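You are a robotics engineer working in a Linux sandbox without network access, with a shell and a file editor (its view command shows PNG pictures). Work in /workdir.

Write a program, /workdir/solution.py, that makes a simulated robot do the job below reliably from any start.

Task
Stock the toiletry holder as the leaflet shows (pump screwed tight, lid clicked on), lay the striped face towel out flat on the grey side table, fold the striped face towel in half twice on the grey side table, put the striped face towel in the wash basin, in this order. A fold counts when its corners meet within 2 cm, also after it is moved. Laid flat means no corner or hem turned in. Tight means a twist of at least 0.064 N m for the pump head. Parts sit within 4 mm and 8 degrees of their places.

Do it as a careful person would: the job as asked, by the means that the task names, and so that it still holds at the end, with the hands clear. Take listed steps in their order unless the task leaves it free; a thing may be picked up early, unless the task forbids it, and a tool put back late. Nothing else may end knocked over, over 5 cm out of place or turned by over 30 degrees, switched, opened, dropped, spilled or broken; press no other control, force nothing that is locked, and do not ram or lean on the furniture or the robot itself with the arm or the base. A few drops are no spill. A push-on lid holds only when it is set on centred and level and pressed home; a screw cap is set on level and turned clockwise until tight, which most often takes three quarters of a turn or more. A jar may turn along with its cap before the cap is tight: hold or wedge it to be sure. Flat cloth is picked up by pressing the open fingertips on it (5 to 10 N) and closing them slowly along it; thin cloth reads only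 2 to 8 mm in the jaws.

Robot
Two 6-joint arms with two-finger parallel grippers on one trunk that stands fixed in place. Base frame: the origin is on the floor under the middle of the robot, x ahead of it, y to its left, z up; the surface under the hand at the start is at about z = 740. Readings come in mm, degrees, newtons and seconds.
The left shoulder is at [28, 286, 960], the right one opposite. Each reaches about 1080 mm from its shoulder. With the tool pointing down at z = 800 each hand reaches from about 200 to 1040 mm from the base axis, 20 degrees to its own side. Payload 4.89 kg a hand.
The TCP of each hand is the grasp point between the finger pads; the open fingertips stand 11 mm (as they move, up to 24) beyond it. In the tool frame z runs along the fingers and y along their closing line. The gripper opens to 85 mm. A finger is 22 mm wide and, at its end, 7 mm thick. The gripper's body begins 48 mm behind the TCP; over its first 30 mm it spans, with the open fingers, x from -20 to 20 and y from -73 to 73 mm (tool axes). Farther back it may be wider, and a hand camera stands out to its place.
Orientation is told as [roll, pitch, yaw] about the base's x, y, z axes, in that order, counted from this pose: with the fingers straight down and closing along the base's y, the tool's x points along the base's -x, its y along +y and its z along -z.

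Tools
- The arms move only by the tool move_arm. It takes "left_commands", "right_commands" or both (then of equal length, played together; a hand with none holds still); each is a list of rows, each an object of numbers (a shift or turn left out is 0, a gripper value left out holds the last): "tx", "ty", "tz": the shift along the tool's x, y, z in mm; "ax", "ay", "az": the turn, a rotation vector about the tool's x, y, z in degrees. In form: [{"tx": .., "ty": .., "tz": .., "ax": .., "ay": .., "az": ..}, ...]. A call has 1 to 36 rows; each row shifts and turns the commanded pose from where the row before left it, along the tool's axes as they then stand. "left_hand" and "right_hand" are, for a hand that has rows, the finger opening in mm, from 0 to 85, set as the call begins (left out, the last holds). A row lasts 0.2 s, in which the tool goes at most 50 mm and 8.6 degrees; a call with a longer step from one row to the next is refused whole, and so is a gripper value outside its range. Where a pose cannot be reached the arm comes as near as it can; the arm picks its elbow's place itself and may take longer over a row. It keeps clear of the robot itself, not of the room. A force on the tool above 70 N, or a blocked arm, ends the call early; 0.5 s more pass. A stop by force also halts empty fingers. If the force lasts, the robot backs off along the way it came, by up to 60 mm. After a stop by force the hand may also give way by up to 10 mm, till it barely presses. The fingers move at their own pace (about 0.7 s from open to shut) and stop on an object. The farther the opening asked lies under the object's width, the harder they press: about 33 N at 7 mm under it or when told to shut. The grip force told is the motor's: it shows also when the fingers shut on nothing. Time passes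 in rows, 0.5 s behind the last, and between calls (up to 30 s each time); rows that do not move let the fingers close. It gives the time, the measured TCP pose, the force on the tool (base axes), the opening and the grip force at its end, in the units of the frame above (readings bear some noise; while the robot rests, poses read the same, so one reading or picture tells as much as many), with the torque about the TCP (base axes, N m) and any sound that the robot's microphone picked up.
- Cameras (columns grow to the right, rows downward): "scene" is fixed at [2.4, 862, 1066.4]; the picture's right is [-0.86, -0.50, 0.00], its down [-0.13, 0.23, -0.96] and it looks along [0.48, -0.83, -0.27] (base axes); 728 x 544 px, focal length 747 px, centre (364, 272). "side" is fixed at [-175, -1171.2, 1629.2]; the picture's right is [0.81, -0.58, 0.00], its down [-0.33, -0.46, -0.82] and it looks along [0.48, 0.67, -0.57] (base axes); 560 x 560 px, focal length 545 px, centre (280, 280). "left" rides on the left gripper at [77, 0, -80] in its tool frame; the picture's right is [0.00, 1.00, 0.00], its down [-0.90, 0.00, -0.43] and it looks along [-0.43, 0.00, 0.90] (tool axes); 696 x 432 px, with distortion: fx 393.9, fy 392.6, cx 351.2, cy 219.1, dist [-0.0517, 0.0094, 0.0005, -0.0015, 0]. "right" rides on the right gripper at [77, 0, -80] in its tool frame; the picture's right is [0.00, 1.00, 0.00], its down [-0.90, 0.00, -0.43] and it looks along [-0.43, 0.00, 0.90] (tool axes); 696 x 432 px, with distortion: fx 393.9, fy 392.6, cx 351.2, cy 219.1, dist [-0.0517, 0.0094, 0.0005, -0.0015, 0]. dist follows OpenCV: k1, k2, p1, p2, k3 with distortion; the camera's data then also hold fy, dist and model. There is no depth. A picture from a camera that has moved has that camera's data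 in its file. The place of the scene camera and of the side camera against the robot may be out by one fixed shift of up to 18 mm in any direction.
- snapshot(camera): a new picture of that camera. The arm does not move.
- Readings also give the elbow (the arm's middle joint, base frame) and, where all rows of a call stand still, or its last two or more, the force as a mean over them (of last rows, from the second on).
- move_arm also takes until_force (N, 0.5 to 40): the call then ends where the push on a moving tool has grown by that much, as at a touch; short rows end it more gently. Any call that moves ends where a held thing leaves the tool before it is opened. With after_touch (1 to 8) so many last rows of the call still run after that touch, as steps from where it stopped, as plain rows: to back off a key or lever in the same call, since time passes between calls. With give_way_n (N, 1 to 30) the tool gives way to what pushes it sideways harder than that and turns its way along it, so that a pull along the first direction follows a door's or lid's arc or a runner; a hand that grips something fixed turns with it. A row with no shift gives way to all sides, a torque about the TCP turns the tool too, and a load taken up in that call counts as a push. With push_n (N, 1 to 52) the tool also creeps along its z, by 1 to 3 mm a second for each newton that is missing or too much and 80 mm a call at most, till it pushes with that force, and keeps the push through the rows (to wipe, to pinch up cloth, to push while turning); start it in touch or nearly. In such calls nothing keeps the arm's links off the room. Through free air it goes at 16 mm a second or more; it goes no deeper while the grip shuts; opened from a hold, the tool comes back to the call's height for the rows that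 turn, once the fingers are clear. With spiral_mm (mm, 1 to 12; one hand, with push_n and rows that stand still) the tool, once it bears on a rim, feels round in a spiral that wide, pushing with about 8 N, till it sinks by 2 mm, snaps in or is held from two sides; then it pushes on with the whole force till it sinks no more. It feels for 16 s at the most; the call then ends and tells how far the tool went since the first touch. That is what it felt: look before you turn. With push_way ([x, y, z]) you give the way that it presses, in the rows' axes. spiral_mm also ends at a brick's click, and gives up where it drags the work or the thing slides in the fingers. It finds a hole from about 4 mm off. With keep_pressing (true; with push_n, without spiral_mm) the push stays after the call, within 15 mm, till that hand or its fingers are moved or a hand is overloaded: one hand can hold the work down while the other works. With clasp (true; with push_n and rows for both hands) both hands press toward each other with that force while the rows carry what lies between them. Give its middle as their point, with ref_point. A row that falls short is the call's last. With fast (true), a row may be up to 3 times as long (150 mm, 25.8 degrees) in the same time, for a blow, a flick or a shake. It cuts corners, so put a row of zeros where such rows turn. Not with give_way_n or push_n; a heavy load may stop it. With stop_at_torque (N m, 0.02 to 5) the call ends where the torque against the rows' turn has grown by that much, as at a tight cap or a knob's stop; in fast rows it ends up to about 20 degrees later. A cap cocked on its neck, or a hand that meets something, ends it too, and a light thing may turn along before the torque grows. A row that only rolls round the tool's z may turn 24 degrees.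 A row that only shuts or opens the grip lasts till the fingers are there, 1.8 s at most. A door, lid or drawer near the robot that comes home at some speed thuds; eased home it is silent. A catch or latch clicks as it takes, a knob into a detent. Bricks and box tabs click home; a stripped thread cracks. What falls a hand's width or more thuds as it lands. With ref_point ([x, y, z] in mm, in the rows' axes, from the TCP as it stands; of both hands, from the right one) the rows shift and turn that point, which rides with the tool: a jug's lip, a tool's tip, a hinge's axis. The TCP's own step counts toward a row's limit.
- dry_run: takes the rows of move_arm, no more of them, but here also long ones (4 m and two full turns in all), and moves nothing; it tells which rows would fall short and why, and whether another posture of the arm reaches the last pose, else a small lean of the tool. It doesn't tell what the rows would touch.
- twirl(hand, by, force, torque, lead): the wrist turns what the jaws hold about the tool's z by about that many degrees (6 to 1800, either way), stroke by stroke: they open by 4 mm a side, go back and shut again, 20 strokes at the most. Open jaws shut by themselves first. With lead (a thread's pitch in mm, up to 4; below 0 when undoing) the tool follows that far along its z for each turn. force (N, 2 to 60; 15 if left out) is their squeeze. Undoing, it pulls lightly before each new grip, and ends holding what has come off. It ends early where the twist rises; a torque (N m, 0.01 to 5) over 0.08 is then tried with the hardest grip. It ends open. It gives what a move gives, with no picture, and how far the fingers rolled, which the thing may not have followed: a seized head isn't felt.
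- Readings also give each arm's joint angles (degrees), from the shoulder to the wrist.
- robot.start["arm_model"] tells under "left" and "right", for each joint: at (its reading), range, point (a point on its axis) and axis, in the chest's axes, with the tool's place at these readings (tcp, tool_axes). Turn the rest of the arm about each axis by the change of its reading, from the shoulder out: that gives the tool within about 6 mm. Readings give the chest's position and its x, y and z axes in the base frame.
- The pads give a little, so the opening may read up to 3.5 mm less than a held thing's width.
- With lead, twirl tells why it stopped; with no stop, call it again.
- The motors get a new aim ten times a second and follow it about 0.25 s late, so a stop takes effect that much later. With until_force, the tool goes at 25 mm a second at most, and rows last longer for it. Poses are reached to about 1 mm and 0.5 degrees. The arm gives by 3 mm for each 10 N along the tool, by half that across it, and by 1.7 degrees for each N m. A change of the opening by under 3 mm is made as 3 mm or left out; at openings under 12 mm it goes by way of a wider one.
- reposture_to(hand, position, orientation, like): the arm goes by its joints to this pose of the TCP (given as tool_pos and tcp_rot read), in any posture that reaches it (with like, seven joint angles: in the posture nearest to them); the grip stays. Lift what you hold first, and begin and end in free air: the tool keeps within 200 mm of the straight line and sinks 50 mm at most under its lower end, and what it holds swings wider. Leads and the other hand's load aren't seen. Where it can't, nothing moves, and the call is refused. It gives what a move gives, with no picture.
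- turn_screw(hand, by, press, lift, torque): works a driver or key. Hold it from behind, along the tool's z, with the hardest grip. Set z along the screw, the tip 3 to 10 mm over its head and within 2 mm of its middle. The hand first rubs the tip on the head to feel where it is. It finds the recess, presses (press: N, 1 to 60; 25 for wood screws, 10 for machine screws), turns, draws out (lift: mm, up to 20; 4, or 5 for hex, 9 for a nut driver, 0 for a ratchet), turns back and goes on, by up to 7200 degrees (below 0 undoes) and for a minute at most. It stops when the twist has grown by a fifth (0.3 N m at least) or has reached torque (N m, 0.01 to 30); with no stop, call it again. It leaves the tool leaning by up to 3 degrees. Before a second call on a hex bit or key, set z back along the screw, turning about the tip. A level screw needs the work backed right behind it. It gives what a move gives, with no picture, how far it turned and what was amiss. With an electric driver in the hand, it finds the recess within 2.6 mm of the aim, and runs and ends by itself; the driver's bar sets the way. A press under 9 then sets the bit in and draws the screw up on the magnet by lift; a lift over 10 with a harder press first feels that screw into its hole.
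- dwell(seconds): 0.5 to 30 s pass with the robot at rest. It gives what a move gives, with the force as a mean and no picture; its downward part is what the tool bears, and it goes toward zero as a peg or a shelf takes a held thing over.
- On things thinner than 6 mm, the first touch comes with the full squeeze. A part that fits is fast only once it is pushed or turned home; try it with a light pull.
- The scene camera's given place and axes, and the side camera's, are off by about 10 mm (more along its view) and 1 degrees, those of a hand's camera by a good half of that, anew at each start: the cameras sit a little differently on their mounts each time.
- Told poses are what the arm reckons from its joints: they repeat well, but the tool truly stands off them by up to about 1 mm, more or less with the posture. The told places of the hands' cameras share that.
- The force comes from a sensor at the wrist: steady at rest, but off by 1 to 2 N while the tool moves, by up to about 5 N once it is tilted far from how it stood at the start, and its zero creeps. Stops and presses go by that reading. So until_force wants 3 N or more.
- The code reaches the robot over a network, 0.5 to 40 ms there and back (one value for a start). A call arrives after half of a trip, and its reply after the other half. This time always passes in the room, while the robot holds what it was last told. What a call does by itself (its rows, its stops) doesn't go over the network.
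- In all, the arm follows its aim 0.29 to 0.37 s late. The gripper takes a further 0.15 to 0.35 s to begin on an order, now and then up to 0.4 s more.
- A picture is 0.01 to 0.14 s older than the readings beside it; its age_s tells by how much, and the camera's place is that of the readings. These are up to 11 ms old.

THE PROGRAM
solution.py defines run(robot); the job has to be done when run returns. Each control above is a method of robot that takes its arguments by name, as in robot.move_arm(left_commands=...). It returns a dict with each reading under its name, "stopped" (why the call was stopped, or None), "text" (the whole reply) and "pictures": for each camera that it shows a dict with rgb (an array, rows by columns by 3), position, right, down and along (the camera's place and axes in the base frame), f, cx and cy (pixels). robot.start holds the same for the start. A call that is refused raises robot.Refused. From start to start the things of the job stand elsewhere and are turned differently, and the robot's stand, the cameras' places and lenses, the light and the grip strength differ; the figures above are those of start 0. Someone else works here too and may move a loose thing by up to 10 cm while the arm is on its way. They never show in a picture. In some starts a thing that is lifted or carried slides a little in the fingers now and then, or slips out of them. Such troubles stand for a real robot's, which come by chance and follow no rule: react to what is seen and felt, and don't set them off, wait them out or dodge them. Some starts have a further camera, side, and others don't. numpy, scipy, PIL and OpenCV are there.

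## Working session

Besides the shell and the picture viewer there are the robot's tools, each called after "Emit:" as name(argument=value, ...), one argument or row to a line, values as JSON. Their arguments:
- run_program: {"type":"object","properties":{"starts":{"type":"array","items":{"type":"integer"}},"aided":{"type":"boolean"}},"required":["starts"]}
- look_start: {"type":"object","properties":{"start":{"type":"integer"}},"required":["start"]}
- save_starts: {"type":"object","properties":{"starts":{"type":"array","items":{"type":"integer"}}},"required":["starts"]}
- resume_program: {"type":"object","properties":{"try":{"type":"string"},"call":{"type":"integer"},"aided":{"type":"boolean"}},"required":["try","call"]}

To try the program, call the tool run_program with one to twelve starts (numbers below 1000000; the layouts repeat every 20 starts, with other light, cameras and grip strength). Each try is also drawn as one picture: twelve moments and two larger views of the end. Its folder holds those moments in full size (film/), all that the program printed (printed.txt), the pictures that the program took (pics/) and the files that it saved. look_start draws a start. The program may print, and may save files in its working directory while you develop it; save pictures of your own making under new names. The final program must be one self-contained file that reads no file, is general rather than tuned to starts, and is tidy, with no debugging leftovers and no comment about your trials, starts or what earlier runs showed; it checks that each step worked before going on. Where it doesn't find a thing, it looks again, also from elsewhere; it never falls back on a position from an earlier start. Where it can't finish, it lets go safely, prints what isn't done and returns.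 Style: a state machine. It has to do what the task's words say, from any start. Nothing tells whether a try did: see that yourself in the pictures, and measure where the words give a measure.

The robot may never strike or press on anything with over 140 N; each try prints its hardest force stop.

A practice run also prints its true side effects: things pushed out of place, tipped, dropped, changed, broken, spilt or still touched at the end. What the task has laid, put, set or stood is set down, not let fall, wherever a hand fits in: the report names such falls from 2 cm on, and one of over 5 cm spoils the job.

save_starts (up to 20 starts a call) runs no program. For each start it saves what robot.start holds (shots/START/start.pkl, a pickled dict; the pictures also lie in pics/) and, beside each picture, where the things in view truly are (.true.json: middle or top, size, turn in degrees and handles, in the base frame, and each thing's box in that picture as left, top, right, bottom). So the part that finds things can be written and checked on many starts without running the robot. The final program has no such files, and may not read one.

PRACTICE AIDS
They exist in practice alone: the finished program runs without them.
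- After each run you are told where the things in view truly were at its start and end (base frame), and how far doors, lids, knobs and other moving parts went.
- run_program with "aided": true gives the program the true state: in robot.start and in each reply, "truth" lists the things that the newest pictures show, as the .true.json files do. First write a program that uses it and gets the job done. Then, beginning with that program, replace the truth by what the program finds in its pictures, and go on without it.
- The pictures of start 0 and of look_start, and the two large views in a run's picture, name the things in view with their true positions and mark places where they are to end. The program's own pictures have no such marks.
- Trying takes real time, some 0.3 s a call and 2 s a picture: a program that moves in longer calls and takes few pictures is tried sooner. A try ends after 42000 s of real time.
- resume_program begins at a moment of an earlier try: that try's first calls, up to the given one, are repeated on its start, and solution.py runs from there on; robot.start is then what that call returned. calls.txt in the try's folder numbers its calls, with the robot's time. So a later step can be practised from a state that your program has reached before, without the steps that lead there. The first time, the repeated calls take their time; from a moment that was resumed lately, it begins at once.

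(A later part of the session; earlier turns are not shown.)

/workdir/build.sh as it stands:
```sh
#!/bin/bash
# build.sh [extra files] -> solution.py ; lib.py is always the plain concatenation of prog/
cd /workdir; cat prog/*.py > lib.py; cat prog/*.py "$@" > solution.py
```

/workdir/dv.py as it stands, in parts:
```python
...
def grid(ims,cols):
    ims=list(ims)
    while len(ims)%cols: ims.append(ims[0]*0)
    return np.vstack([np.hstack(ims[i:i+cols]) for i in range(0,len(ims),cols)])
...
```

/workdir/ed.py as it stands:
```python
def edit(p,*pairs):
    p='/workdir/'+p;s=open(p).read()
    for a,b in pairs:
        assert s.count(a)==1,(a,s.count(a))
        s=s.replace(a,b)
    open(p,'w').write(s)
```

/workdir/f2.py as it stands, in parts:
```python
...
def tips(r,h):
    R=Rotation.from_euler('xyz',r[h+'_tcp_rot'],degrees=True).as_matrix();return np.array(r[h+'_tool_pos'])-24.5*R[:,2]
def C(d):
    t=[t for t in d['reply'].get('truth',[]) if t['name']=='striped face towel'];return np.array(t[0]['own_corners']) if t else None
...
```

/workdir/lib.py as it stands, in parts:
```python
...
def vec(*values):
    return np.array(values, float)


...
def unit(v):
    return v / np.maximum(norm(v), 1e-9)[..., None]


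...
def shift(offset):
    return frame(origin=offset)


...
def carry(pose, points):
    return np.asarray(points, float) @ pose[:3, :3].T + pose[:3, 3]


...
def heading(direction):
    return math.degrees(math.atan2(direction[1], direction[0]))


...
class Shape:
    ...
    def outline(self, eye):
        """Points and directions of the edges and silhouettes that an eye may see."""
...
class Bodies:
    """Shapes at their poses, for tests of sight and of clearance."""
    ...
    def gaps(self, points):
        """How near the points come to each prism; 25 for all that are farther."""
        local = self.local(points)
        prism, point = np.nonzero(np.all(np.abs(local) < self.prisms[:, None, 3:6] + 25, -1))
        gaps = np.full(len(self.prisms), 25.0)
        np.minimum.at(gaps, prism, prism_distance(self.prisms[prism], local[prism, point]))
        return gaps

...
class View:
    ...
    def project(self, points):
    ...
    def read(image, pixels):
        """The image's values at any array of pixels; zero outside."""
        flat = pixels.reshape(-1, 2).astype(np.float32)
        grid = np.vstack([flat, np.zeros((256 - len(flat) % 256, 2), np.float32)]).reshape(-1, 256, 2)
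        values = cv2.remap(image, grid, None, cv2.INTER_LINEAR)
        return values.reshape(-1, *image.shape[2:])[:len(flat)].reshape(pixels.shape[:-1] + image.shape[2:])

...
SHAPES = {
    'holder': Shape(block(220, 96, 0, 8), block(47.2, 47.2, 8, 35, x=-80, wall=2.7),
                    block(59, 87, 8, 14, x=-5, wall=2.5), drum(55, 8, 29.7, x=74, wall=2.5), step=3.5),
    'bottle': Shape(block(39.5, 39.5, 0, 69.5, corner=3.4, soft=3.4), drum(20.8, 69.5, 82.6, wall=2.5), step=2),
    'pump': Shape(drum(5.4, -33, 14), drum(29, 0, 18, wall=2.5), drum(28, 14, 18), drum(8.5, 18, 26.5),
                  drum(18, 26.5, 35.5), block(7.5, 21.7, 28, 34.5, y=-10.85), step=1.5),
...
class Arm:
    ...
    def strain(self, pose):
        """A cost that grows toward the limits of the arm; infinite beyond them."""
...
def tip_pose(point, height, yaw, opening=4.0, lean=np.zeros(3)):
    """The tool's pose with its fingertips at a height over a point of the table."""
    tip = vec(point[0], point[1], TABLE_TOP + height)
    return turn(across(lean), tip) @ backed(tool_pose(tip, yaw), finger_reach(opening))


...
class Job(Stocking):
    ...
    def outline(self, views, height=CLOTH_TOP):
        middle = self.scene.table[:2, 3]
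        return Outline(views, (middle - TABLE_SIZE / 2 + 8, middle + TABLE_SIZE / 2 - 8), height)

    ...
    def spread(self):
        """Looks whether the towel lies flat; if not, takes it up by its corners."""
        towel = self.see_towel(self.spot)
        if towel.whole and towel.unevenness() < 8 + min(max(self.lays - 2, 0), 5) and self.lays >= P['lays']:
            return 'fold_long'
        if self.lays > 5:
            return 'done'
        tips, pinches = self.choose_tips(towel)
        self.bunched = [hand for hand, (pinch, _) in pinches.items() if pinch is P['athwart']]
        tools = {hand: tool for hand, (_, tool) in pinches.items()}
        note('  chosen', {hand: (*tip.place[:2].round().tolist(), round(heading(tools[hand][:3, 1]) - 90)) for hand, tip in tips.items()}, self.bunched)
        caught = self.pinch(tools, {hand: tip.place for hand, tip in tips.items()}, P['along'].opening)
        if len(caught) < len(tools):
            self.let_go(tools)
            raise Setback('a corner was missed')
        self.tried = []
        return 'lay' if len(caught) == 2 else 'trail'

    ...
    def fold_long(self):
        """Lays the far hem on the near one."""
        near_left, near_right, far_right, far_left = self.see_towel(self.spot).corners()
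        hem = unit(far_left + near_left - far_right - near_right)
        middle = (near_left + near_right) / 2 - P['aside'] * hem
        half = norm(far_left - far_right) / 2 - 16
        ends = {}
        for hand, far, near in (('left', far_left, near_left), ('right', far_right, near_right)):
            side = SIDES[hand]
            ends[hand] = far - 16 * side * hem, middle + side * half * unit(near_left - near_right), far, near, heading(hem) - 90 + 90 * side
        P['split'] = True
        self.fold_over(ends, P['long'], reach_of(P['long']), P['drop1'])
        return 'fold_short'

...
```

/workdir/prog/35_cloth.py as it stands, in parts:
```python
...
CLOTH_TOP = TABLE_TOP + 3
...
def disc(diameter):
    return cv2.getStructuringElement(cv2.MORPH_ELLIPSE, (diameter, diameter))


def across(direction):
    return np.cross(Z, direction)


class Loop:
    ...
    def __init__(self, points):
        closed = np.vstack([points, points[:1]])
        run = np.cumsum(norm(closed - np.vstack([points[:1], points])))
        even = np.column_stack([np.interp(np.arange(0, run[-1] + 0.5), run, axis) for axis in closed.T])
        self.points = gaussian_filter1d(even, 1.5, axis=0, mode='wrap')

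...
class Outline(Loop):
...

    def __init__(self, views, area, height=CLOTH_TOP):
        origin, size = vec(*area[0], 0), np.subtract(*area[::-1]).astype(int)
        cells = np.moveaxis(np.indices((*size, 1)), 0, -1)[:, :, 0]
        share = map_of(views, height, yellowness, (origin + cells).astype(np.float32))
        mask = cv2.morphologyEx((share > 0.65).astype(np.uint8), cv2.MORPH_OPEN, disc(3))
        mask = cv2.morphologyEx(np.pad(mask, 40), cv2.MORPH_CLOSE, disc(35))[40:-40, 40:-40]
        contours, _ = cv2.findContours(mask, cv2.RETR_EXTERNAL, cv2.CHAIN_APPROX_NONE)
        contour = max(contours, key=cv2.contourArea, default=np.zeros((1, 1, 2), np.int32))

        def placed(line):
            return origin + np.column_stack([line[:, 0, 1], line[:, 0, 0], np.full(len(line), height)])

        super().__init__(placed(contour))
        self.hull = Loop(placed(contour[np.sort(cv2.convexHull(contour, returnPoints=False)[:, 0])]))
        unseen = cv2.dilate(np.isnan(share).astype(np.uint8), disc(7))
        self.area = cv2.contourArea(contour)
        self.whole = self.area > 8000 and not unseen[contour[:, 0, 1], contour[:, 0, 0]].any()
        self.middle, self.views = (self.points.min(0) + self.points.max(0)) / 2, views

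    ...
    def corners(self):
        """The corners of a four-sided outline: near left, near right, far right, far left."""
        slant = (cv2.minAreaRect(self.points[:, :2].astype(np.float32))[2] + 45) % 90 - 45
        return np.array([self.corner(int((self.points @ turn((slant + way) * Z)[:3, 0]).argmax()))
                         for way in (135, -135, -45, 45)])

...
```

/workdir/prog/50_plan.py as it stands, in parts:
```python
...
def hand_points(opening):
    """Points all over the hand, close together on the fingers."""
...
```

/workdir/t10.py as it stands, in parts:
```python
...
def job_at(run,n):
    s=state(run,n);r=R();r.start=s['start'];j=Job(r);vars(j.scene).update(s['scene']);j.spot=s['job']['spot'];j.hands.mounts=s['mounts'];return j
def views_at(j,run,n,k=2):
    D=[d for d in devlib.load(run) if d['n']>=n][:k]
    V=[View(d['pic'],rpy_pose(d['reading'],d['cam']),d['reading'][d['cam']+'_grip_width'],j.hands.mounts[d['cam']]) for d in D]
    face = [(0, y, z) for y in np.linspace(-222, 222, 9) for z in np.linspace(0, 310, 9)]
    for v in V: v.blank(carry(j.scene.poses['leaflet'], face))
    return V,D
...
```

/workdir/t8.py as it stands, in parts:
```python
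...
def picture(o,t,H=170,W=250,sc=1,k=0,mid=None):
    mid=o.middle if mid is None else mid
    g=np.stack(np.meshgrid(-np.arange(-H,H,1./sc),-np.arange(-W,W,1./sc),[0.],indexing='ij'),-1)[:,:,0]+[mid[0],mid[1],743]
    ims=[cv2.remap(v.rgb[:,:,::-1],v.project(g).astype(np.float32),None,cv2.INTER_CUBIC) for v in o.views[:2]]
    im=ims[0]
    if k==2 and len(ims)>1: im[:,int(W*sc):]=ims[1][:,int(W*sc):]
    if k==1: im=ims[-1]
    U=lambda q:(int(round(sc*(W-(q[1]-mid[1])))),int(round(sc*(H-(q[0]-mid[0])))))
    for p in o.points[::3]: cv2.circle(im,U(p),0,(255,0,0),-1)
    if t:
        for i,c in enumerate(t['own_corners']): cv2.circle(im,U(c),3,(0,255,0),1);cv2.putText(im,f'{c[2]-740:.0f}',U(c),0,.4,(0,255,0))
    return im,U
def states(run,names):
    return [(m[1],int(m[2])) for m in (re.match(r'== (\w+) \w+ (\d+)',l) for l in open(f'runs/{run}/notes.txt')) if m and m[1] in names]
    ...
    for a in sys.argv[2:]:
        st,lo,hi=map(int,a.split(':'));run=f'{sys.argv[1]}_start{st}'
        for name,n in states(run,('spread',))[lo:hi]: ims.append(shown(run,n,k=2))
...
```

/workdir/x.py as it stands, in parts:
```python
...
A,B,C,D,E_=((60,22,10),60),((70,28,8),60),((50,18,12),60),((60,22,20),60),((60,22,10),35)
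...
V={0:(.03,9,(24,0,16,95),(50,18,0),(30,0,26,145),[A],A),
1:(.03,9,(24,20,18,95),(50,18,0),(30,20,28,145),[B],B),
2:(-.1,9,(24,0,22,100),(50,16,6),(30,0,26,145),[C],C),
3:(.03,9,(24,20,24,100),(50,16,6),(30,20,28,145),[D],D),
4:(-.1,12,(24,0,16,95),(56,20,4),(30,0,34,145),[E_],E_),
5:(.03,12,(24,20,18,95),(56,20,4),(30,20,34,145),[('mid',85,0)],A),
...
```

```bash
cd /workdir; export OMP_NUM_THREADS=1 OPENBLAS_NUM_THREADS=1; cat t10.py; python f2.py 019 2 3 4 5 7 8 14 16 17; python - <<'E'
import json
L=[json.loads(l) for l in open('runs/019_start5/log.jsonl')]
for d in L[-3:]:
    for t in d['reply'].get('truth',[]):
        if 'towel' in t['name'] or 'basin' in t['name']: print(t)
E
```

```text
from dv import *
import lib,types
lib.note=print
class R: pass
def job_at(run,n):
    s=state(run,n);r=R();r.start=s['start'];j=Job(r);vars(j.scene).update(s['scene']);j.spot=s['job']['spot'];j.hands.mounts=s['mounts'];return j
def views_at(j,run,n,k=2):
    D=[d for d in devlib.load(run) if d['n']>=n][:k]
    V=[View(d['pic'],rpy_pose(d['reading'],d['cam']),d['reading'][d['cam']+'_grip_width'],j.hands.mounts[d['cam']]) for d in D]
    face = [(0, y, z) for y in np.linspace(-222, 222, 9) for z in np.linspace(0, 310, 9)]
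    for v in V: v.blank(carry(j.scene.poses['leaflet'], face))
    return V,D
if __name__=='__main__':
  for st,n in ((0,36),(3,36),(11,36),(16,36),(2,65),(5,65),(16,52),(14,52),(3,52),(0,52),(11,52)):
    run=f'017_start{st}';j=job_at(run,n+1);V,D=views_at(j,run,n)
    t=time.time();o=j.outline(V);tips,tools=j.choose_tips(o)
    print(st,n,o.whole,round(time.time()-t,2),{h:(tips[h].place[:2].round().tolist(),round(heading(tools[h][:3,1])-90),round(j.clearance(h,tools[h],40))) for h in tips})
2 w 6.7 d [45. 39.] mate err 1 tip to mate 27 h 26 push [10.  9.] [0. 1.] land [23. 29.] OT,IT,IB [-13.  -7.  -8.] x [ -7. -11.  -5.]
3 w 6.5 d [43. 36.] mate err 5 tip to mate 34 h 28 push [5. 5.] [0. 1.] land [26. 34.] OT,IT,IB [-2.  6.  7.] x [ -9. -13.  -2.]
4 w 12.0 d [49. 42.] mate err 10 tip to mate 41 h 34 push [7. 5.] [0. 0.] land [50. 56.] OT,IT,IB [23. 29.  9.] x [-7. -1.  3.]
5 w 6.8 d [52. 40.] mate err -11 tip to mate 41 h 34 push [1. 1.] [4. 0.] land [34. 42.] OT,IT,IB [-10.  -2.   9.] x [2. 3. 3.]
7 w 8.0 d [44. 38.] mate err 10 tip to mate 36 h 26 push [10.  9.] [1. 0.] land [32. 47.] OT,IT,IB [ 4. 19.  8.] x [-4. -1.  1.]
8 w 7.1 d [47. 45.] mate err 6 tip to mate 31 h 29 push [7. 6.] [0. 1.] land [23. 31.] OT,IT,IB [-5.  3.  3.] x [-1. -2.  1.]
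14 w 6.8 d [39. 30.] mate err 8 tip to mate 29 h 26 push [5. 5.] [0. 0.] land [31. 37.] OT,IT,IB [12. 18.  8.] x [-4. -2.  2.]
16 w 8.4 d [53. 44.] mate err 9 tip to mate 47 h 30 push [5. 5.] [0. 1.] land [48. 58.] OT,IT,IB [  5.  15. -10.] x [-6. -2. -8.]
17 w 7.9 d [43. 39.] mate err -5 tip to mate 35 h 28 push [2. 2.] [3. 1.] land [29. 41.] OT,IT,IB [-15.  -3.  -1.] x [-4. -2.  0.]
{'name': 'striped face towel', 'centre': [496.0, -374.0, 759.0], 'corners': [[379.0, -333.0, 752.0], [415.0, -449.0, 765.0], [593.0, -442.0, 757.0], [597.0, -304.0, 758.0]], 'top_z': 781.0, 'own_corners': [[412.0, -316.0, 765.0], [390.0, -337.0, 747.0], [379.0, -333.0, 752.0], [404.0, -319.0, 757.0]], 'lies_open': 0.25}
{'name': 'basin', 'top': [521.0, -395.0, 744.0], 'size': [204.0, 314.0], 'yaw': -86.0}
{'name': 'wash basin', 'centre': [521.0, -395.0, 765.0], 'size': [210.0, 320.0, 50.0], 'yaw': -86.0, 'tilt': 0, 'foot_top_z': [740.0, 790.0]}
{'name': 'striped face towel', 'centre': [496.0, -374.0, 759.0], 'corners': [[379.0, -333.0, 752.0], [415.0, -449.0, 765.0], [593.0, -442.0, 757.0], [597.0, -304.0, 758.0]], 'top_z': 781.0, 'own_corners': [[412.0, -316.0, 765.0], [390.0, -337.0, 747.0], [379.0, -333.0, 752.0], [404.0, -319.0, 757.0]], 'lies_open': 0.25}
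{'name': 'basin', 'top': [521.0, -395.0, 744.0], 'size': [204.0, 314.0], 'yaw': -86.0}
{'name': 'wash basin', 'centre': [521.0, -395.0, 765.0], 'size': [210.0, 320.0, 50.0], 'yaw': -86.0, 'tilt': 0, 'foot_top_z': [740.0, 790.0]}
{'name': 'striped face towel', 'centre': [496.0, -374.0, 759.0], 'corners': [[379.0, -333.0, 752.0], [415.0, -449.0, 765.0], [593.0, -442.0, 757.0], [597.0, -304.0, 758.0]], 'top_z': 781.0, 'own_corners': [[412.0, -316.0, 765.0], [390.0, -337.0, 747.0], [379.0, -333.0, 752.0], [404.0, -319.0, 757.0]], 'lies_open': 0.25}
{'name': 'basin', 'top': [521.0, -395.0, 744.0], 'size': [204.0, 314.0], 'yaw': -86.0}
{'name': 'wash basin', 'centre': [521.0, -395.0, 765.0], 'size': [210.0, 320.0, 50.0], 'yaw': -86.0, 'tilt': 0, 'foot_top_z': [740.0, 790.0]}
```

```bash
cd /workdir; export OMP_NUM_THREADS=1 OPENBLAS_NUM_THREADS=1; cat > t13.py <<'E'
from t8 import *
import json
lib.note=lambda *a:None
ims=[]
for st in sys.argv[2:]:
    run=f'{sys.argv[1]}_start{st}'
    n=states(run,('fold_short',))[0][1]
    j=job_at(run,n);V,D=views_at(j,run,n+1,4)
    k=[i for i,d in enumerate(D) if d['cam']=='left'][-1]
    v=V[k];im=v.rgb[:,:,::-1].copy();o=j.outline([v])
    for p in v.project(o.points[::3]): cv2.circle(im,(int(p[0]),int(p[1])),1,(255,0,0),-1)
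    t=D[k]['truth'].get('striped face towel')
    for c in t['own_corners']:
        p=v.project(np.array([c]))[0];cv2.circle(im,(int(p[0]),int(p[1])),4,(0,255,0),1)
    cv2.putText(im,st,(5,20),0,.7,(0,0,255));ims.append(im)
cv2.imwrite('v/a.png',grid(ims,2))
E
python t13.py 019 4 5 7 17
```

```text
(no output)
```

View /workdir/v/a.png

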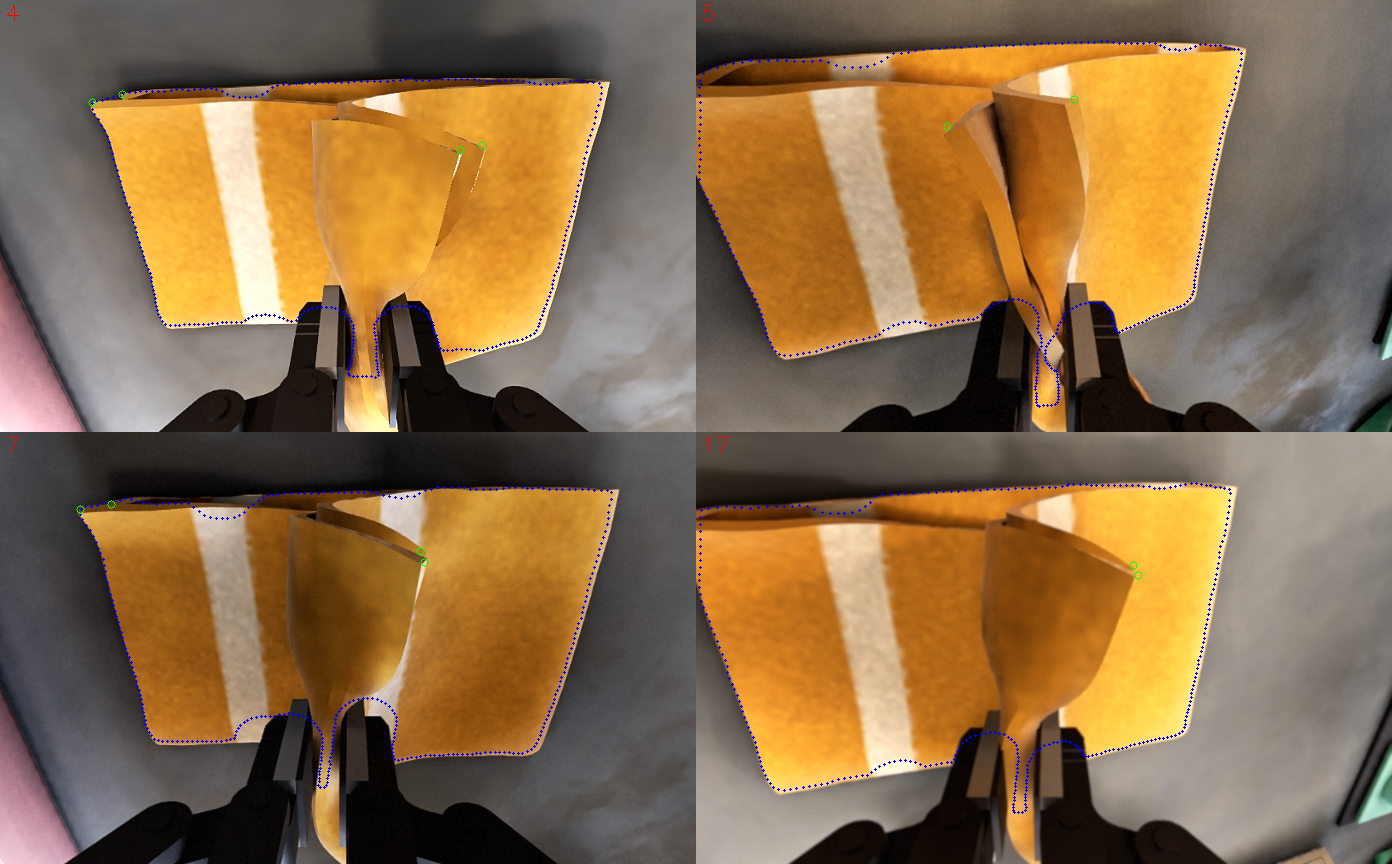

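```bash
cd /workdir; export OMP_NUM_THREADS=1 OPENBLAS_NUM_THREADS=1; cat > t14.py <<'E'
from t8 import *
lib.note=lambda *a:None
def rect(run,n,h=755,k=0,H=95,W=135,sc=1.7):
    j=job_at(run,n);V,D=views_at(j,run,n+1);t=next((d['truth']['striped face towel'] for d in D if 'striped face towel' in d['truth']),None)
    mid=np.mean(t['corners'],0)
    g=np.stack(np.meshgrid(-np.arange(-H,H,1./sc),-np.arange(-W,W,1./sc),[0.],indexing='ij'),-1)[:,:,0]+[mid[0],mid[1],h]
    im=cv2.remap(V[k].rgb[:,:,::-1],V[k].project(g).astype(np.float32),None,cv2.INTER_CUBIC)
    U=lambda q:(int(round(sc*(W-(q[1]-mid[1])))),int(round(sc*(H-(q[0]-mid[0])))))
    for i,c in enumerate(t['own_corners']): cv2.circle(im,U(c),3,(0,255,0),1);cv2.putText(im,f'{c[2]-740:.0f}',U(c),0,.4,(0,255,0))
    cv2.putText(im,run,(5,15),0,.5,(255,255,255))
    return im
if __name__=='__main__':
    ims=[]
    run='019_start4';ims.append(rect(run,states(run,('fold_long',))[0][1],743,0,95*1.7,135*1.7,1)[:323,:459])
    for st in sys.argv[2:]:
        run=f'{sys.argv[1]}_start{st}';ims.append(rect(run,states(run,('stow',))[0][1],k=1))
    ims=[cv2.resize(i,(459,323)) for i in ims]
    cv2.imwrite('v/a.png',grid(ims,3))
E
python t14.py 019 2 3 4 5 7 8 14 16
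```

```text
(no output)
```

View /workdir/v/a.png

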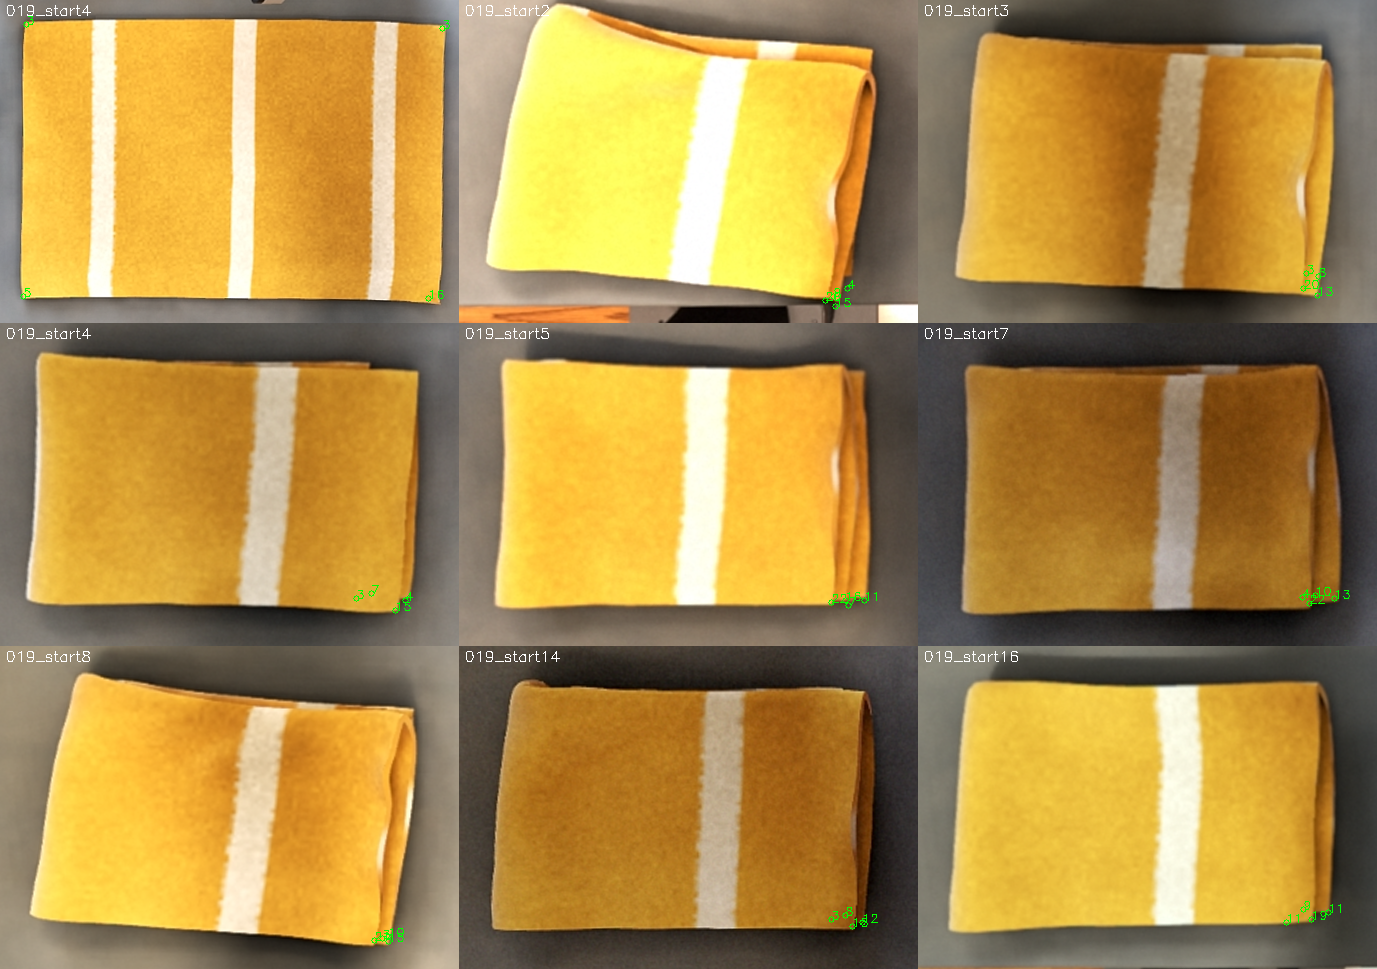

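```bash
cd /workdir; export OMP_NUM_THREADS=1 OPENBLAS_NUM_THREADS=1; python - <<'E'
from ed import edit
edit('prog/35_cloth.py',("def __init__(self, views, area, height=CLOTH_TOP):","def __init__(self, views, area, height):"),
("cv2.MORPH_CLOSE, disc(35))[40:-40, 40:-40]","cv2.MORPH_CLOSE, disc(35 if height == CLOTH_TOP else 61))[40:-40, 40:-40]"))
E
./build.sh dev_tail.py x.py; cat > t15.py <<'E'
from t8 import *
lib.note=lambda *a:None
for st in sys.argv[2:]:
    run=f'{sys.argv[1]}_start{st}';n=states(run,('stow',))[0][1]
    j=job_at(run,n);V,D=views_at(j,run,n+1);t=next((d['truth']['striped face towel'] for d in D if 'striped face towel' in d['truth']),None)
    c=np.array(t['own_corners']);c=c[np.argsort(c[:,2])]
    out=[]
    for v in V:
        o=j.outline([v],753);k=o.corners();a=unit(k[1]+k[2]-k[0]-k[3]);b=across(a)
        p=(o.points-k[0])@np.array([a,b]).T
        m=lambda lo,hi,s:np.median(p[(p[:,1]>lo)&(p[:,1]<hi)&((p[:,0]>100)==s),0])
        q=(c-k[0])@a
        out.append(f'{o.area:.0f} crease near/mid/far {m(15,45,False):.0f} {m(45,90,False):.0f} {m(90,120,False):.0f} hem {m(10,40,True):.0f} {m(45,90,True):.0f}| L_OB {q[0]-m(15,45,False):.0f} L_OT {q[3]-m(15,45,False):.0f} sum {q[0]+q[3]-2*m(15,45,False):.0f}')
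    print(st,(q-q[0]).round(),*out,sep='\n    ')
E
python t15.py 019 2 3 4 5 7 8 14 16 17
```

```text
2
    [  0.  -7.  -6. -12.]
    30116 crease near/mid/far -2 -2 -2 hem 204 207| L_OB 208 L_OT 197 sum 405
    30952 crease near/mid/far 1 2 6 hem 211 213| L_OB 210 L_OT 198 sum 407
3
    [ 0.  7.  7. -2.]
    30635 crease near/mid/far -2 -3 -2 hem 211 212| L_OB 202 L_OT 201 sum 402
    30677 crease near/mid/far 3 4 5 hem 215 218| L_OB 203 L_OT 202 sum 405
4
    [ 0. 29.  9. 23.]
    29731 crease near/mid/far 1 2 3 hem 209 207| L_OB 178 L_OT 201 sum 378
    32200 crease near/mid/far 1 3 2 hem 224 225| L_OB 191 L_OT 214 sum 405
5
    [  0.   9.  -2. -10.]
    28840 crease near/mid/far 2 4 7 hem 209 209| L_OB 202 L_OT 192 sum 395
    30661 crease near/mid/far 4 6 7 hem 222 221| L_OB 205 L_OT 195 sum 401
7
    [ 0.  8. 19.  4.]
    30639 crease near/mid/far 2 4 4 hem 219 220| L_OB 193 L_OT 197 sum 389
    30660 crease near/mid/far 0 2 4 hem 220 218| L_OB 198 L_OT 202 sum 399
8
    [ 0.  3.  3. -5.]
    30182 crease near/mid/far 1 3 5 hem 213 217| L_OB 203 L_OT 198 sum 402
    29788 crease near/mid/far 2 4 7 hem 213 215| L_OB 205 L_OT 201 sum 406
14
    [ 0.  8. 18. 12.]
    30328 crease near/mid/far 1 2 6 hem 214 216| L_OB 191 L_OT 203 sum 394
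    31068 crease near/mid/far 1 2 6 hem 220 223| L_OB 200 L_OT 212 sum 411
16
    [  0. -10.  15.   5.]
    31116 crease near/mid/far 1 4 7 hem 216 220| L_OB 195 L_OT 200 sum 395
    31608 crease near/mid/far 3 6 9 hem 226 228| L_OB 206 L_OT 211 sum 417
17
    [  0.  -1.  -3. -15.]
    29318 crease near/mid/far 1 2 2 hem 210 210| L_OB 207 L_OT 192 sum 398
    29930 crease near/mid/far 2 3 2 hem 214 213| L_OB 208 L_OT 193 sum 402
```

```bash
cd /workdir; export OMP_NUM_THREADS=1 OPENBLAS_NUM_THREADS=1; cat > ly.py <<'E'
import json,sys,re,numpy as np
from f2h import *
for st in sys.argv[2:]:
    run=f'runs/{sys.argv[1]}_start{st}';N=open(run+'/notes.txt').read();L={d['n']:d for d in map(json.loads,open(run+'/log.jsonl'))}
    for m in re.finditer(r'chosen[^\n]*(\[.*?\])\n(?:(?!chosen).)*?== lay \w+ (\d+).*?taut (\d+).*?== (\w+) \w+ (\d+)(?:[^\n]*\n  towel \w+ \S+ \[\[.*?\]\] (\S+))?',N,re.S):
        a,b=int(m[2]),int(m[5]);ms=[L[n] for n in range(a+1,b+1) if L[n]['name']=='move_arm']
        k=[i for i,d in enumerate(ms) if 'until_force' in d['args']]
        if not k: continue
        d=ms[k[-1]];r=d['reply'];c=C(d);l,rr=tips(r,'left'),tips(r,'right');low=c[np.argsort(c[:,2])[:2]];low=low[np.argsort(-low[:,1])]
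        hi=c[np.argsort(c[:,2])[2:]];hi=hi[np.argsort(-hi[:,1])]
        print(st,m[1][:9],'taut',m[3],'w',r['left_grip_width'],r['right_grip_width'],'held',(hi[0]-l).round(),(hi[1]-rr).round(),'low',(low[0]-l*[1,1,0]-[0,0,740]).round(),(low[1]-rr*[1,1,0]-[0,0,740]).round(),'->',m[4],m[6])
E
head -8 f2.py | head -7 > f2h.py; cat f2h.py | tail -2; python ly.py 019 0 1 2 3 4 5 7 8 11 14 16 17
```

```text
    t=[t for t in d['reply'].get('truth',[]) if t['name']=='striped face towel'];return np.array(t[0]['own_corners']) if t else None
np.set_printoptions(suppress=True,precision=0,linewidth=200)
0 ['right'] taut 387 w 2.3 4.3 held [-1. -2.  8.] [  8. -16.  10.] low [18. -2. 26.] [-41. -11.  67.] -> spread 43.6
0 [] taut 377 w 2.3 2.3 held [-0.  0.  5.] [ 0. -1. 16.] low [-25.   5.  25.] [-106.    2.   61.] -> spread 72.9
0 [] taut 473 w 2.3 4.0 held [0. 2. 7.] [-30.   9.  -2.] low [   6. -158.   95.] [ -9. 119. 118.] -> spread 113.6
0 ['left']
 taut 455 w 4.0 3.6 held [-3. -2.  4.] [  3.  52. -10.] low [  -8. -117.   65.] [  1. 115. 159.] -> spread 100.4
1 ['right'] taut 374 w 2.4 2.8 held [-2. -2.  8.] [  7. -11.   3.] low [14. -9. 26.] [-59. -24.  72.] -> spread 32.2
1 [] taut 400 w 2.4 2.8 held [-0. -0.  5.] [-3.  6.  0.] low [ -0. -10.  24.] [-13. -21.  38.] -> spread 7.0
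2 ['right'] taut 410 w 2.2 3.7 held [-1. -1.  9.] [-0.  1.  8.] low [24. 11. 28.] [-9. 10. 31.] -> spread 8.7
2 [] taut 398 w 2.2 3.3 held [ 0. -0.  5.] [-5. 10.  2.] low [-62. -24.  29.] [-21. -21.  42.] -> spread 29.2
2 [] taut 408 w 3.3 3.7 held [-1. -1.  3.] [-1.  4. -0.] low [ 7. -4. 40.] [-1. -6. 63.] -> spread 7.4
3 ['right'] taut 379 w 2.4 2.7 held [-1. -2.  9.] [  8. -14.   8.] low [ 7. -3. 27.] [ -8. -17.  71.] -> spread 47.9
3 [] taut 392 w 2.7 2.7 held [ 0. -0. 14.] [-4.  6.  4.] low [12. -0. 26.] [ 34. -21.  45.] -> spread 6.0
4 ['right'] taut 376 w 2.9 3.1 held [-2. -3.  8.] [  8. -13.   5.] low [ 7. -3. 24.] [-38. -32.  68.] -> spread 29.9
4 [] taut 399 w 2.3 3.1 held [-0. -1.  6.] [-2.  4.  1.] low [ -6. -10.  23.] [-22. -19.  39.] -> spread 6.9
5 ['right'] taut 374 w 2.5 2.8 held [-0. -2. 10.] [  7. -13.   2.] low [24. -0. 28.] [-49. -26.  64.] -> spread 37.9
5 [] taut 392 w 2.5 3.2 held [-1. -2.  6.] [-0.  1.  3.] low [-3. -2. 23.] [-37. -20.  39.] -> spread 6.3
7 ['right'] taut 374 w 2.4 2.8 held [-1. -1.  8.] [  7. -13.   4.] low [15. -8. 27.] [-82.  -6.  76.] -> spread 53.7
7 [] taut 396 w 2.4 3.1 held [-1. -3.  4.] [0. 1. 2.] low [ 13. -12.  20.] [-10. -29.  41.] -> spread 7.7
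8 ['right'] taut 355 w 2.4 2.8 held [ 4.  6. 15.] [  7. -11.   3.] low [22. 23. 43.] [-46. -23.  68.] -> spread 51.4
8 [] taut 366 w 2.4 4.3 held [-0.  1.  6.] [-5.  8. -1.] low [-1. -6. 23.] [-125.   56.  103.] -> spread 74.5
8 [] taut 406 w 3.2 2.8 held [-2. -3.  2.] [ 15.   4. -10.] low [-2. -6. 36.] [-10. -16.  58.] -> spread 8.4
11 ['right'] taut 373 w 2.3 2.9 held [0. 1. 9.] [  7. -11.   0.] low [14.  2. 27.] [-62.   8.  59.] -> spread 40.2
11 ['right'] taut 401 w 5.2 3.6 held [ 6. 10. 11.] [-17.  25. -17.] low [-19. -19.  40.] [ 30. -26.  75.] -> spread 54.0
11 ['right'] taut 394 w 4.4 3.6 held [ 9. 14. 13.] [-1. 33. -6.] low [-25. -13.  62.] [ 33. -28.  92.] -> spread 52.8
11 [] taut 403 w 2.9 2.3 held [-4. -8.  5.] [-1.  0.  4.] low [14.  6. 23.] [-23.   2.  27.] -> spread 6.4
14 ['right'] taut 375 w 2.4 2.8 held [-1. -1.  8.] [  6. -12.   4.] low [17. -6. 26.] [ -7. -21.  67.] -> spread 36.9
14 [] taut 399 w 2.4 2.8 held [-0. -1. 11.] [-2.  2. 11.] low [23. 10. 25.] [28. -2. 25.] -> spread 6.9
16 ['right'] taut 378 w 2.8 3.1 held [-1. -2.  9.] [  7. -13.   6.] low [21. 11. 25.] [-31. -20.  44.] -> spread 26.1
16 []
  hove taut 411 w 2.8 2.8 held [-1. -3. 13.] [ -5.   1. -15.] low [ 35. -21.  25.] [ -2. -15.  65.] -> spread 9.6
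16 [] taut 393 w 2.4 3.1 held [-1. -1.  4.] [-1.  2.  4.] low [-11.  -3.  22.] [-15. -20.  37.] -> spread 8.7
17 ['right'] taut 372 w 2.3 3.6 held [-1. -2.  9.] [  8. -15.   4.] low [18.  4. 27.] [-34. -31.  63.] -> spread 45.9
17 [] taut 393 w 2.3 3.2 held [-1. -0.  6.] [-1.  2.  2.] low [-9. -0. 24.] [-30. -18.  35.] -> spread 6.0
```

```bash
cd /workdir; export OMP_NUM_THREADS=1 OPENBLAS_NUM_THREADS=1; grep -n "def hand_shape" -A28 prog/50_plan.py; grep -n "def finger_reach" -A5 prog/*.py; cat > t16.py <<'E'
from t8 import *
lib.note=lambda *a:None
run='019_start5';j=job_at(run,states(run,('stow',))[0][1])
B=Bodies([(SHAPES['basin'],shift((500,-400,740)))])
for lean in (20,30,45,55,65):
  for h in (22,30,40):
    print(lean,h,[round(B.gaps(carry(tip_pose(vec(500-s,-400,0),h,-90,14,-lean*X),hand_points(o))).min()) for s in (10,25,45) for o in (14,40)])
for bx in (480,520,600,700):
  for by in (-330,-420,-520):
    print(bx,by,[[round(j.hands.arms['right'].strain(tip_pose(vec(bx+s*o[0],by,0),h,heading(o)+90,14,lean*o)),1) for s,h,lean in ((-90,190,0),(-90,190,45),(-90,190,70),(25,28,30),(25,28,45))] for o in (-X,X)])
E
python t16.py; grep -h "  basin" runs/019_start*/notes.txt; grep -h "  room" runs/019_start*/notes.txt
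```

```text
prog/10_shapes.py:127:def finger_reach(opening):
prog/10_shapes.py-128-    """How far the fingertips stand beyond the TCP: they swing forward as they close."""
prog/10_shapes.py-129-    return math.sqrt(57.15 ** 2 - (opening / 2 - 5.3) ** 2) - 32.4
prog/10_shapes.py-130-
prog/10_shapes.py-131-
prog/10_shapes.py-132-def hand_shape(opening, camera=True):
20 22 [25, 25, 25, 25, 25, 25]
20 30 [25, 25, 25, 25, 25, 25]
20 40 [25, 25, 25, 25, 25, 25]
30 22 [25, 25, 25, 25, 16, 11]
30 30 [25, 25, 25, 25, 19, 14]
30 40 [25, 25, 25, 25, 25, 22]
45 22 [21, 21, 11, 8, 1, 4]
45 30 [25, 23, 12, 8, 1, 7]
45 40 [25, 25, 18, 13, 5, 7]
55 22 [7, 7, 7, 6, 1, -1]
55 30 [15, 15, 9, 6, 1, -1]
55 40 [24, 21, 9, 6, 1, 7]
65 22 [1, 1, 0, 0, -1, 0]
65 30 [2, 2, 0, 0, -1, 0]
65 40 [9, 9, 9, 8, -1, 0]
480 -330 [[np.float64(0.0), np.float64(0.0), np.float64(0.1), inf, inf], [np.float64(0.0), np.float64(0.0), np.float64(0.0), np.float64(0.0), np.float64(0.0)]]
480 -420 [[np.float64(0.0), np.float64(0.0), np.float64(0.4), inf, inf], [np.float64(0.0), np.float64(0.0), np.float64(0.0), np.float64(0.0), np.float64(0.0)]]
480 -520 [[np.float64(0.0), np.float64(0.0), np.float64(0.6), inf, inf], [np.float64(0.0), np.float64(0.0), np.float64(0.0), np.float64(0.0), np.float64(0.0)]]
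520 -330 [[np.float64(0.0), np.float64(0.0), np.float64(0.0), np.float64(0.2), np.float64(0.5)], [np.float64(0.0), np.float64(0.0), np.float64(0.0), np.float64(0.0), np.float64(0.0)]]
520 -420 [[np.float64(0.0), np.float64(0.0), np.float64(0.0), np.float64(0.4), inf], [np.float64(0.0), np.float64(0.0), np.float64(0.0), np.float64(0.0), np.float64(0.0)]]
520 -520 [[np.float64(0.0), np.float64(0.0), np.float64(0.2), np.float64(0.3), inf], [np.float64(0.0), np.float64(0.0), np.float64(0.0), np.float64(0.0), np.float64(0.0)]]
600 -330 [[np.float64(0.0), np.float64(0.0), np.float64(0.0), np.float64(0.0), np.float64(0.0)], [np.float64(0.0), np.float64(0.0), np.float64(0.0), np.float64(0.0), np.float64(0.0)]]
600 -420 [[np.float64(0.0), np.float64(0.0), np.float64(0.0), np.float64(0.0), np.float64(0.0)], [np.float64(0.0), np.float64(0.0), np.float64(0.0), np.float64(0.0), np.float64(0.0)]]
600 -520 [[np.float64(0.0), np.float64(0.0), np.float64(0.1), np.float64(0.0), np.float64(0.0)], [np.float64(0.0), np.float64(0.0), np.float64(0.0), np.float64(0.0), np.float64(0.0)]]
700 -330 [[np.float64(0.0), np.float64(0.0), np.float64(0.0), np.float64(0.0), np.float64(0.0)], [np.float64(0.0), np.float64(0.0), np.float64(0.0), np.float64(0.0), np.float64(0.0)]]
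700 -420 [[np.float64(0.0), np.float64(0.0), np.float64(0.0), np.float64(0.0), np.float64(0.0)], [np.float64(0.0), np.float64(0.0), np.float64(0.0), np.float64(0.0), np.float64(0.0)]]
700 -520 [[np.float64(0.0), np.float64(0.0), np.float64(0.0), np.float64(0.0), np.float64(0.0)], [np.float64(0.0), np.float64(0.0), np.float64(0.0), np.float64(0.0), np.float64(0.0)]]
  basin [ 444.95 -444.77  739.16] -2.546655515924681 0.45289453447593303
  basin [ 470.96 -450.6   741.16] 6.06661698331134 0.4577234288239876
  basin [ 405.58 -345.92  739.57] -1.2263241513810672 0.43050478421993155
  basin [ 572.96 -324.37  740.46] -2.8718496840396757 0.40127451376323653
  basin [ 587.94 -337.79  740.36] -0.7733287447050391 0.42010626998954403
  basin [ 600.32 -376.63  739.18] -3.9504734023311614 0.4753521091862579
  basin [ 489.91 -397.76  740.35] 0.39739819477930294 0.27263581455999175
  basin [ 494.92 -435.89  740.65] 0.29494838279667934 0.37313400899025845
  basin [ 511.99 -421.64  740.2 ] 0.5619154623014828 0.4766954323033248
  basin [ 512.95 -509.88  739.99] 0.06370933725675025 0.38829615918843435
  basin [ 640.06 -430.65  741.05] 4.585516611512886 0.37751016294213924
  basin [ 512.49 -315.88  738.92] 11.333766266773392 0.4322006680578189
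  basin [ 522.14 -395.94  739.08] 4.389417712850058 0.368948520238629
  basin [ 563.06 -417.73  739.59] -5.436058798262042 0.32444425786640024
  basin [ 557.3  -480.48  740.04] -0.34330689092176747 0.3866538910393354
  basin [ 525.11 -393.53  739.81] 10.406844972253849 0.48307249328034957
  basin [ 538.12 -513.75  739.93] 1.0616751674748246 0.47106125936817644
  room [ 491.5  -164.48  740.  ] -107.04429686858361 -107.04429686858361
  room [ 444.   -140.19  740.  ] -76.92580151551692 -76.92580151551692
  room [441.5  -96.25 740.  ] -149.4502180884873 -114.07795176735601
  room [591.5  -46.21 740.  ] -119.69874243211041 -88.13074195416453
  room [429.   -28.34 740.  ] -79.47436650665742 -74.70822718477888
  room [536.   -44.82 740.  ] -55.52103069791599 -55.52103069791599
  room [461.   -46.07 740.  ] -35.642114633179176 -35.642114633179176
  room [ 541.5  -142.65  740.  ] -118.33556395906135 -88.36452160861757
  room [ 591.5  -115.35  740.  ] -72.03245380288047 -72.03245380288047
  room [544.    -4.91 740.  ] -76.36047008945332 -76.36047008945332
  room [539.   -91.25 740.  ] -60.8527138368446 -60.8527138368446
  room [ 541.5 -128.   740. ] -123.22365873958375 -118.97486942934398
```

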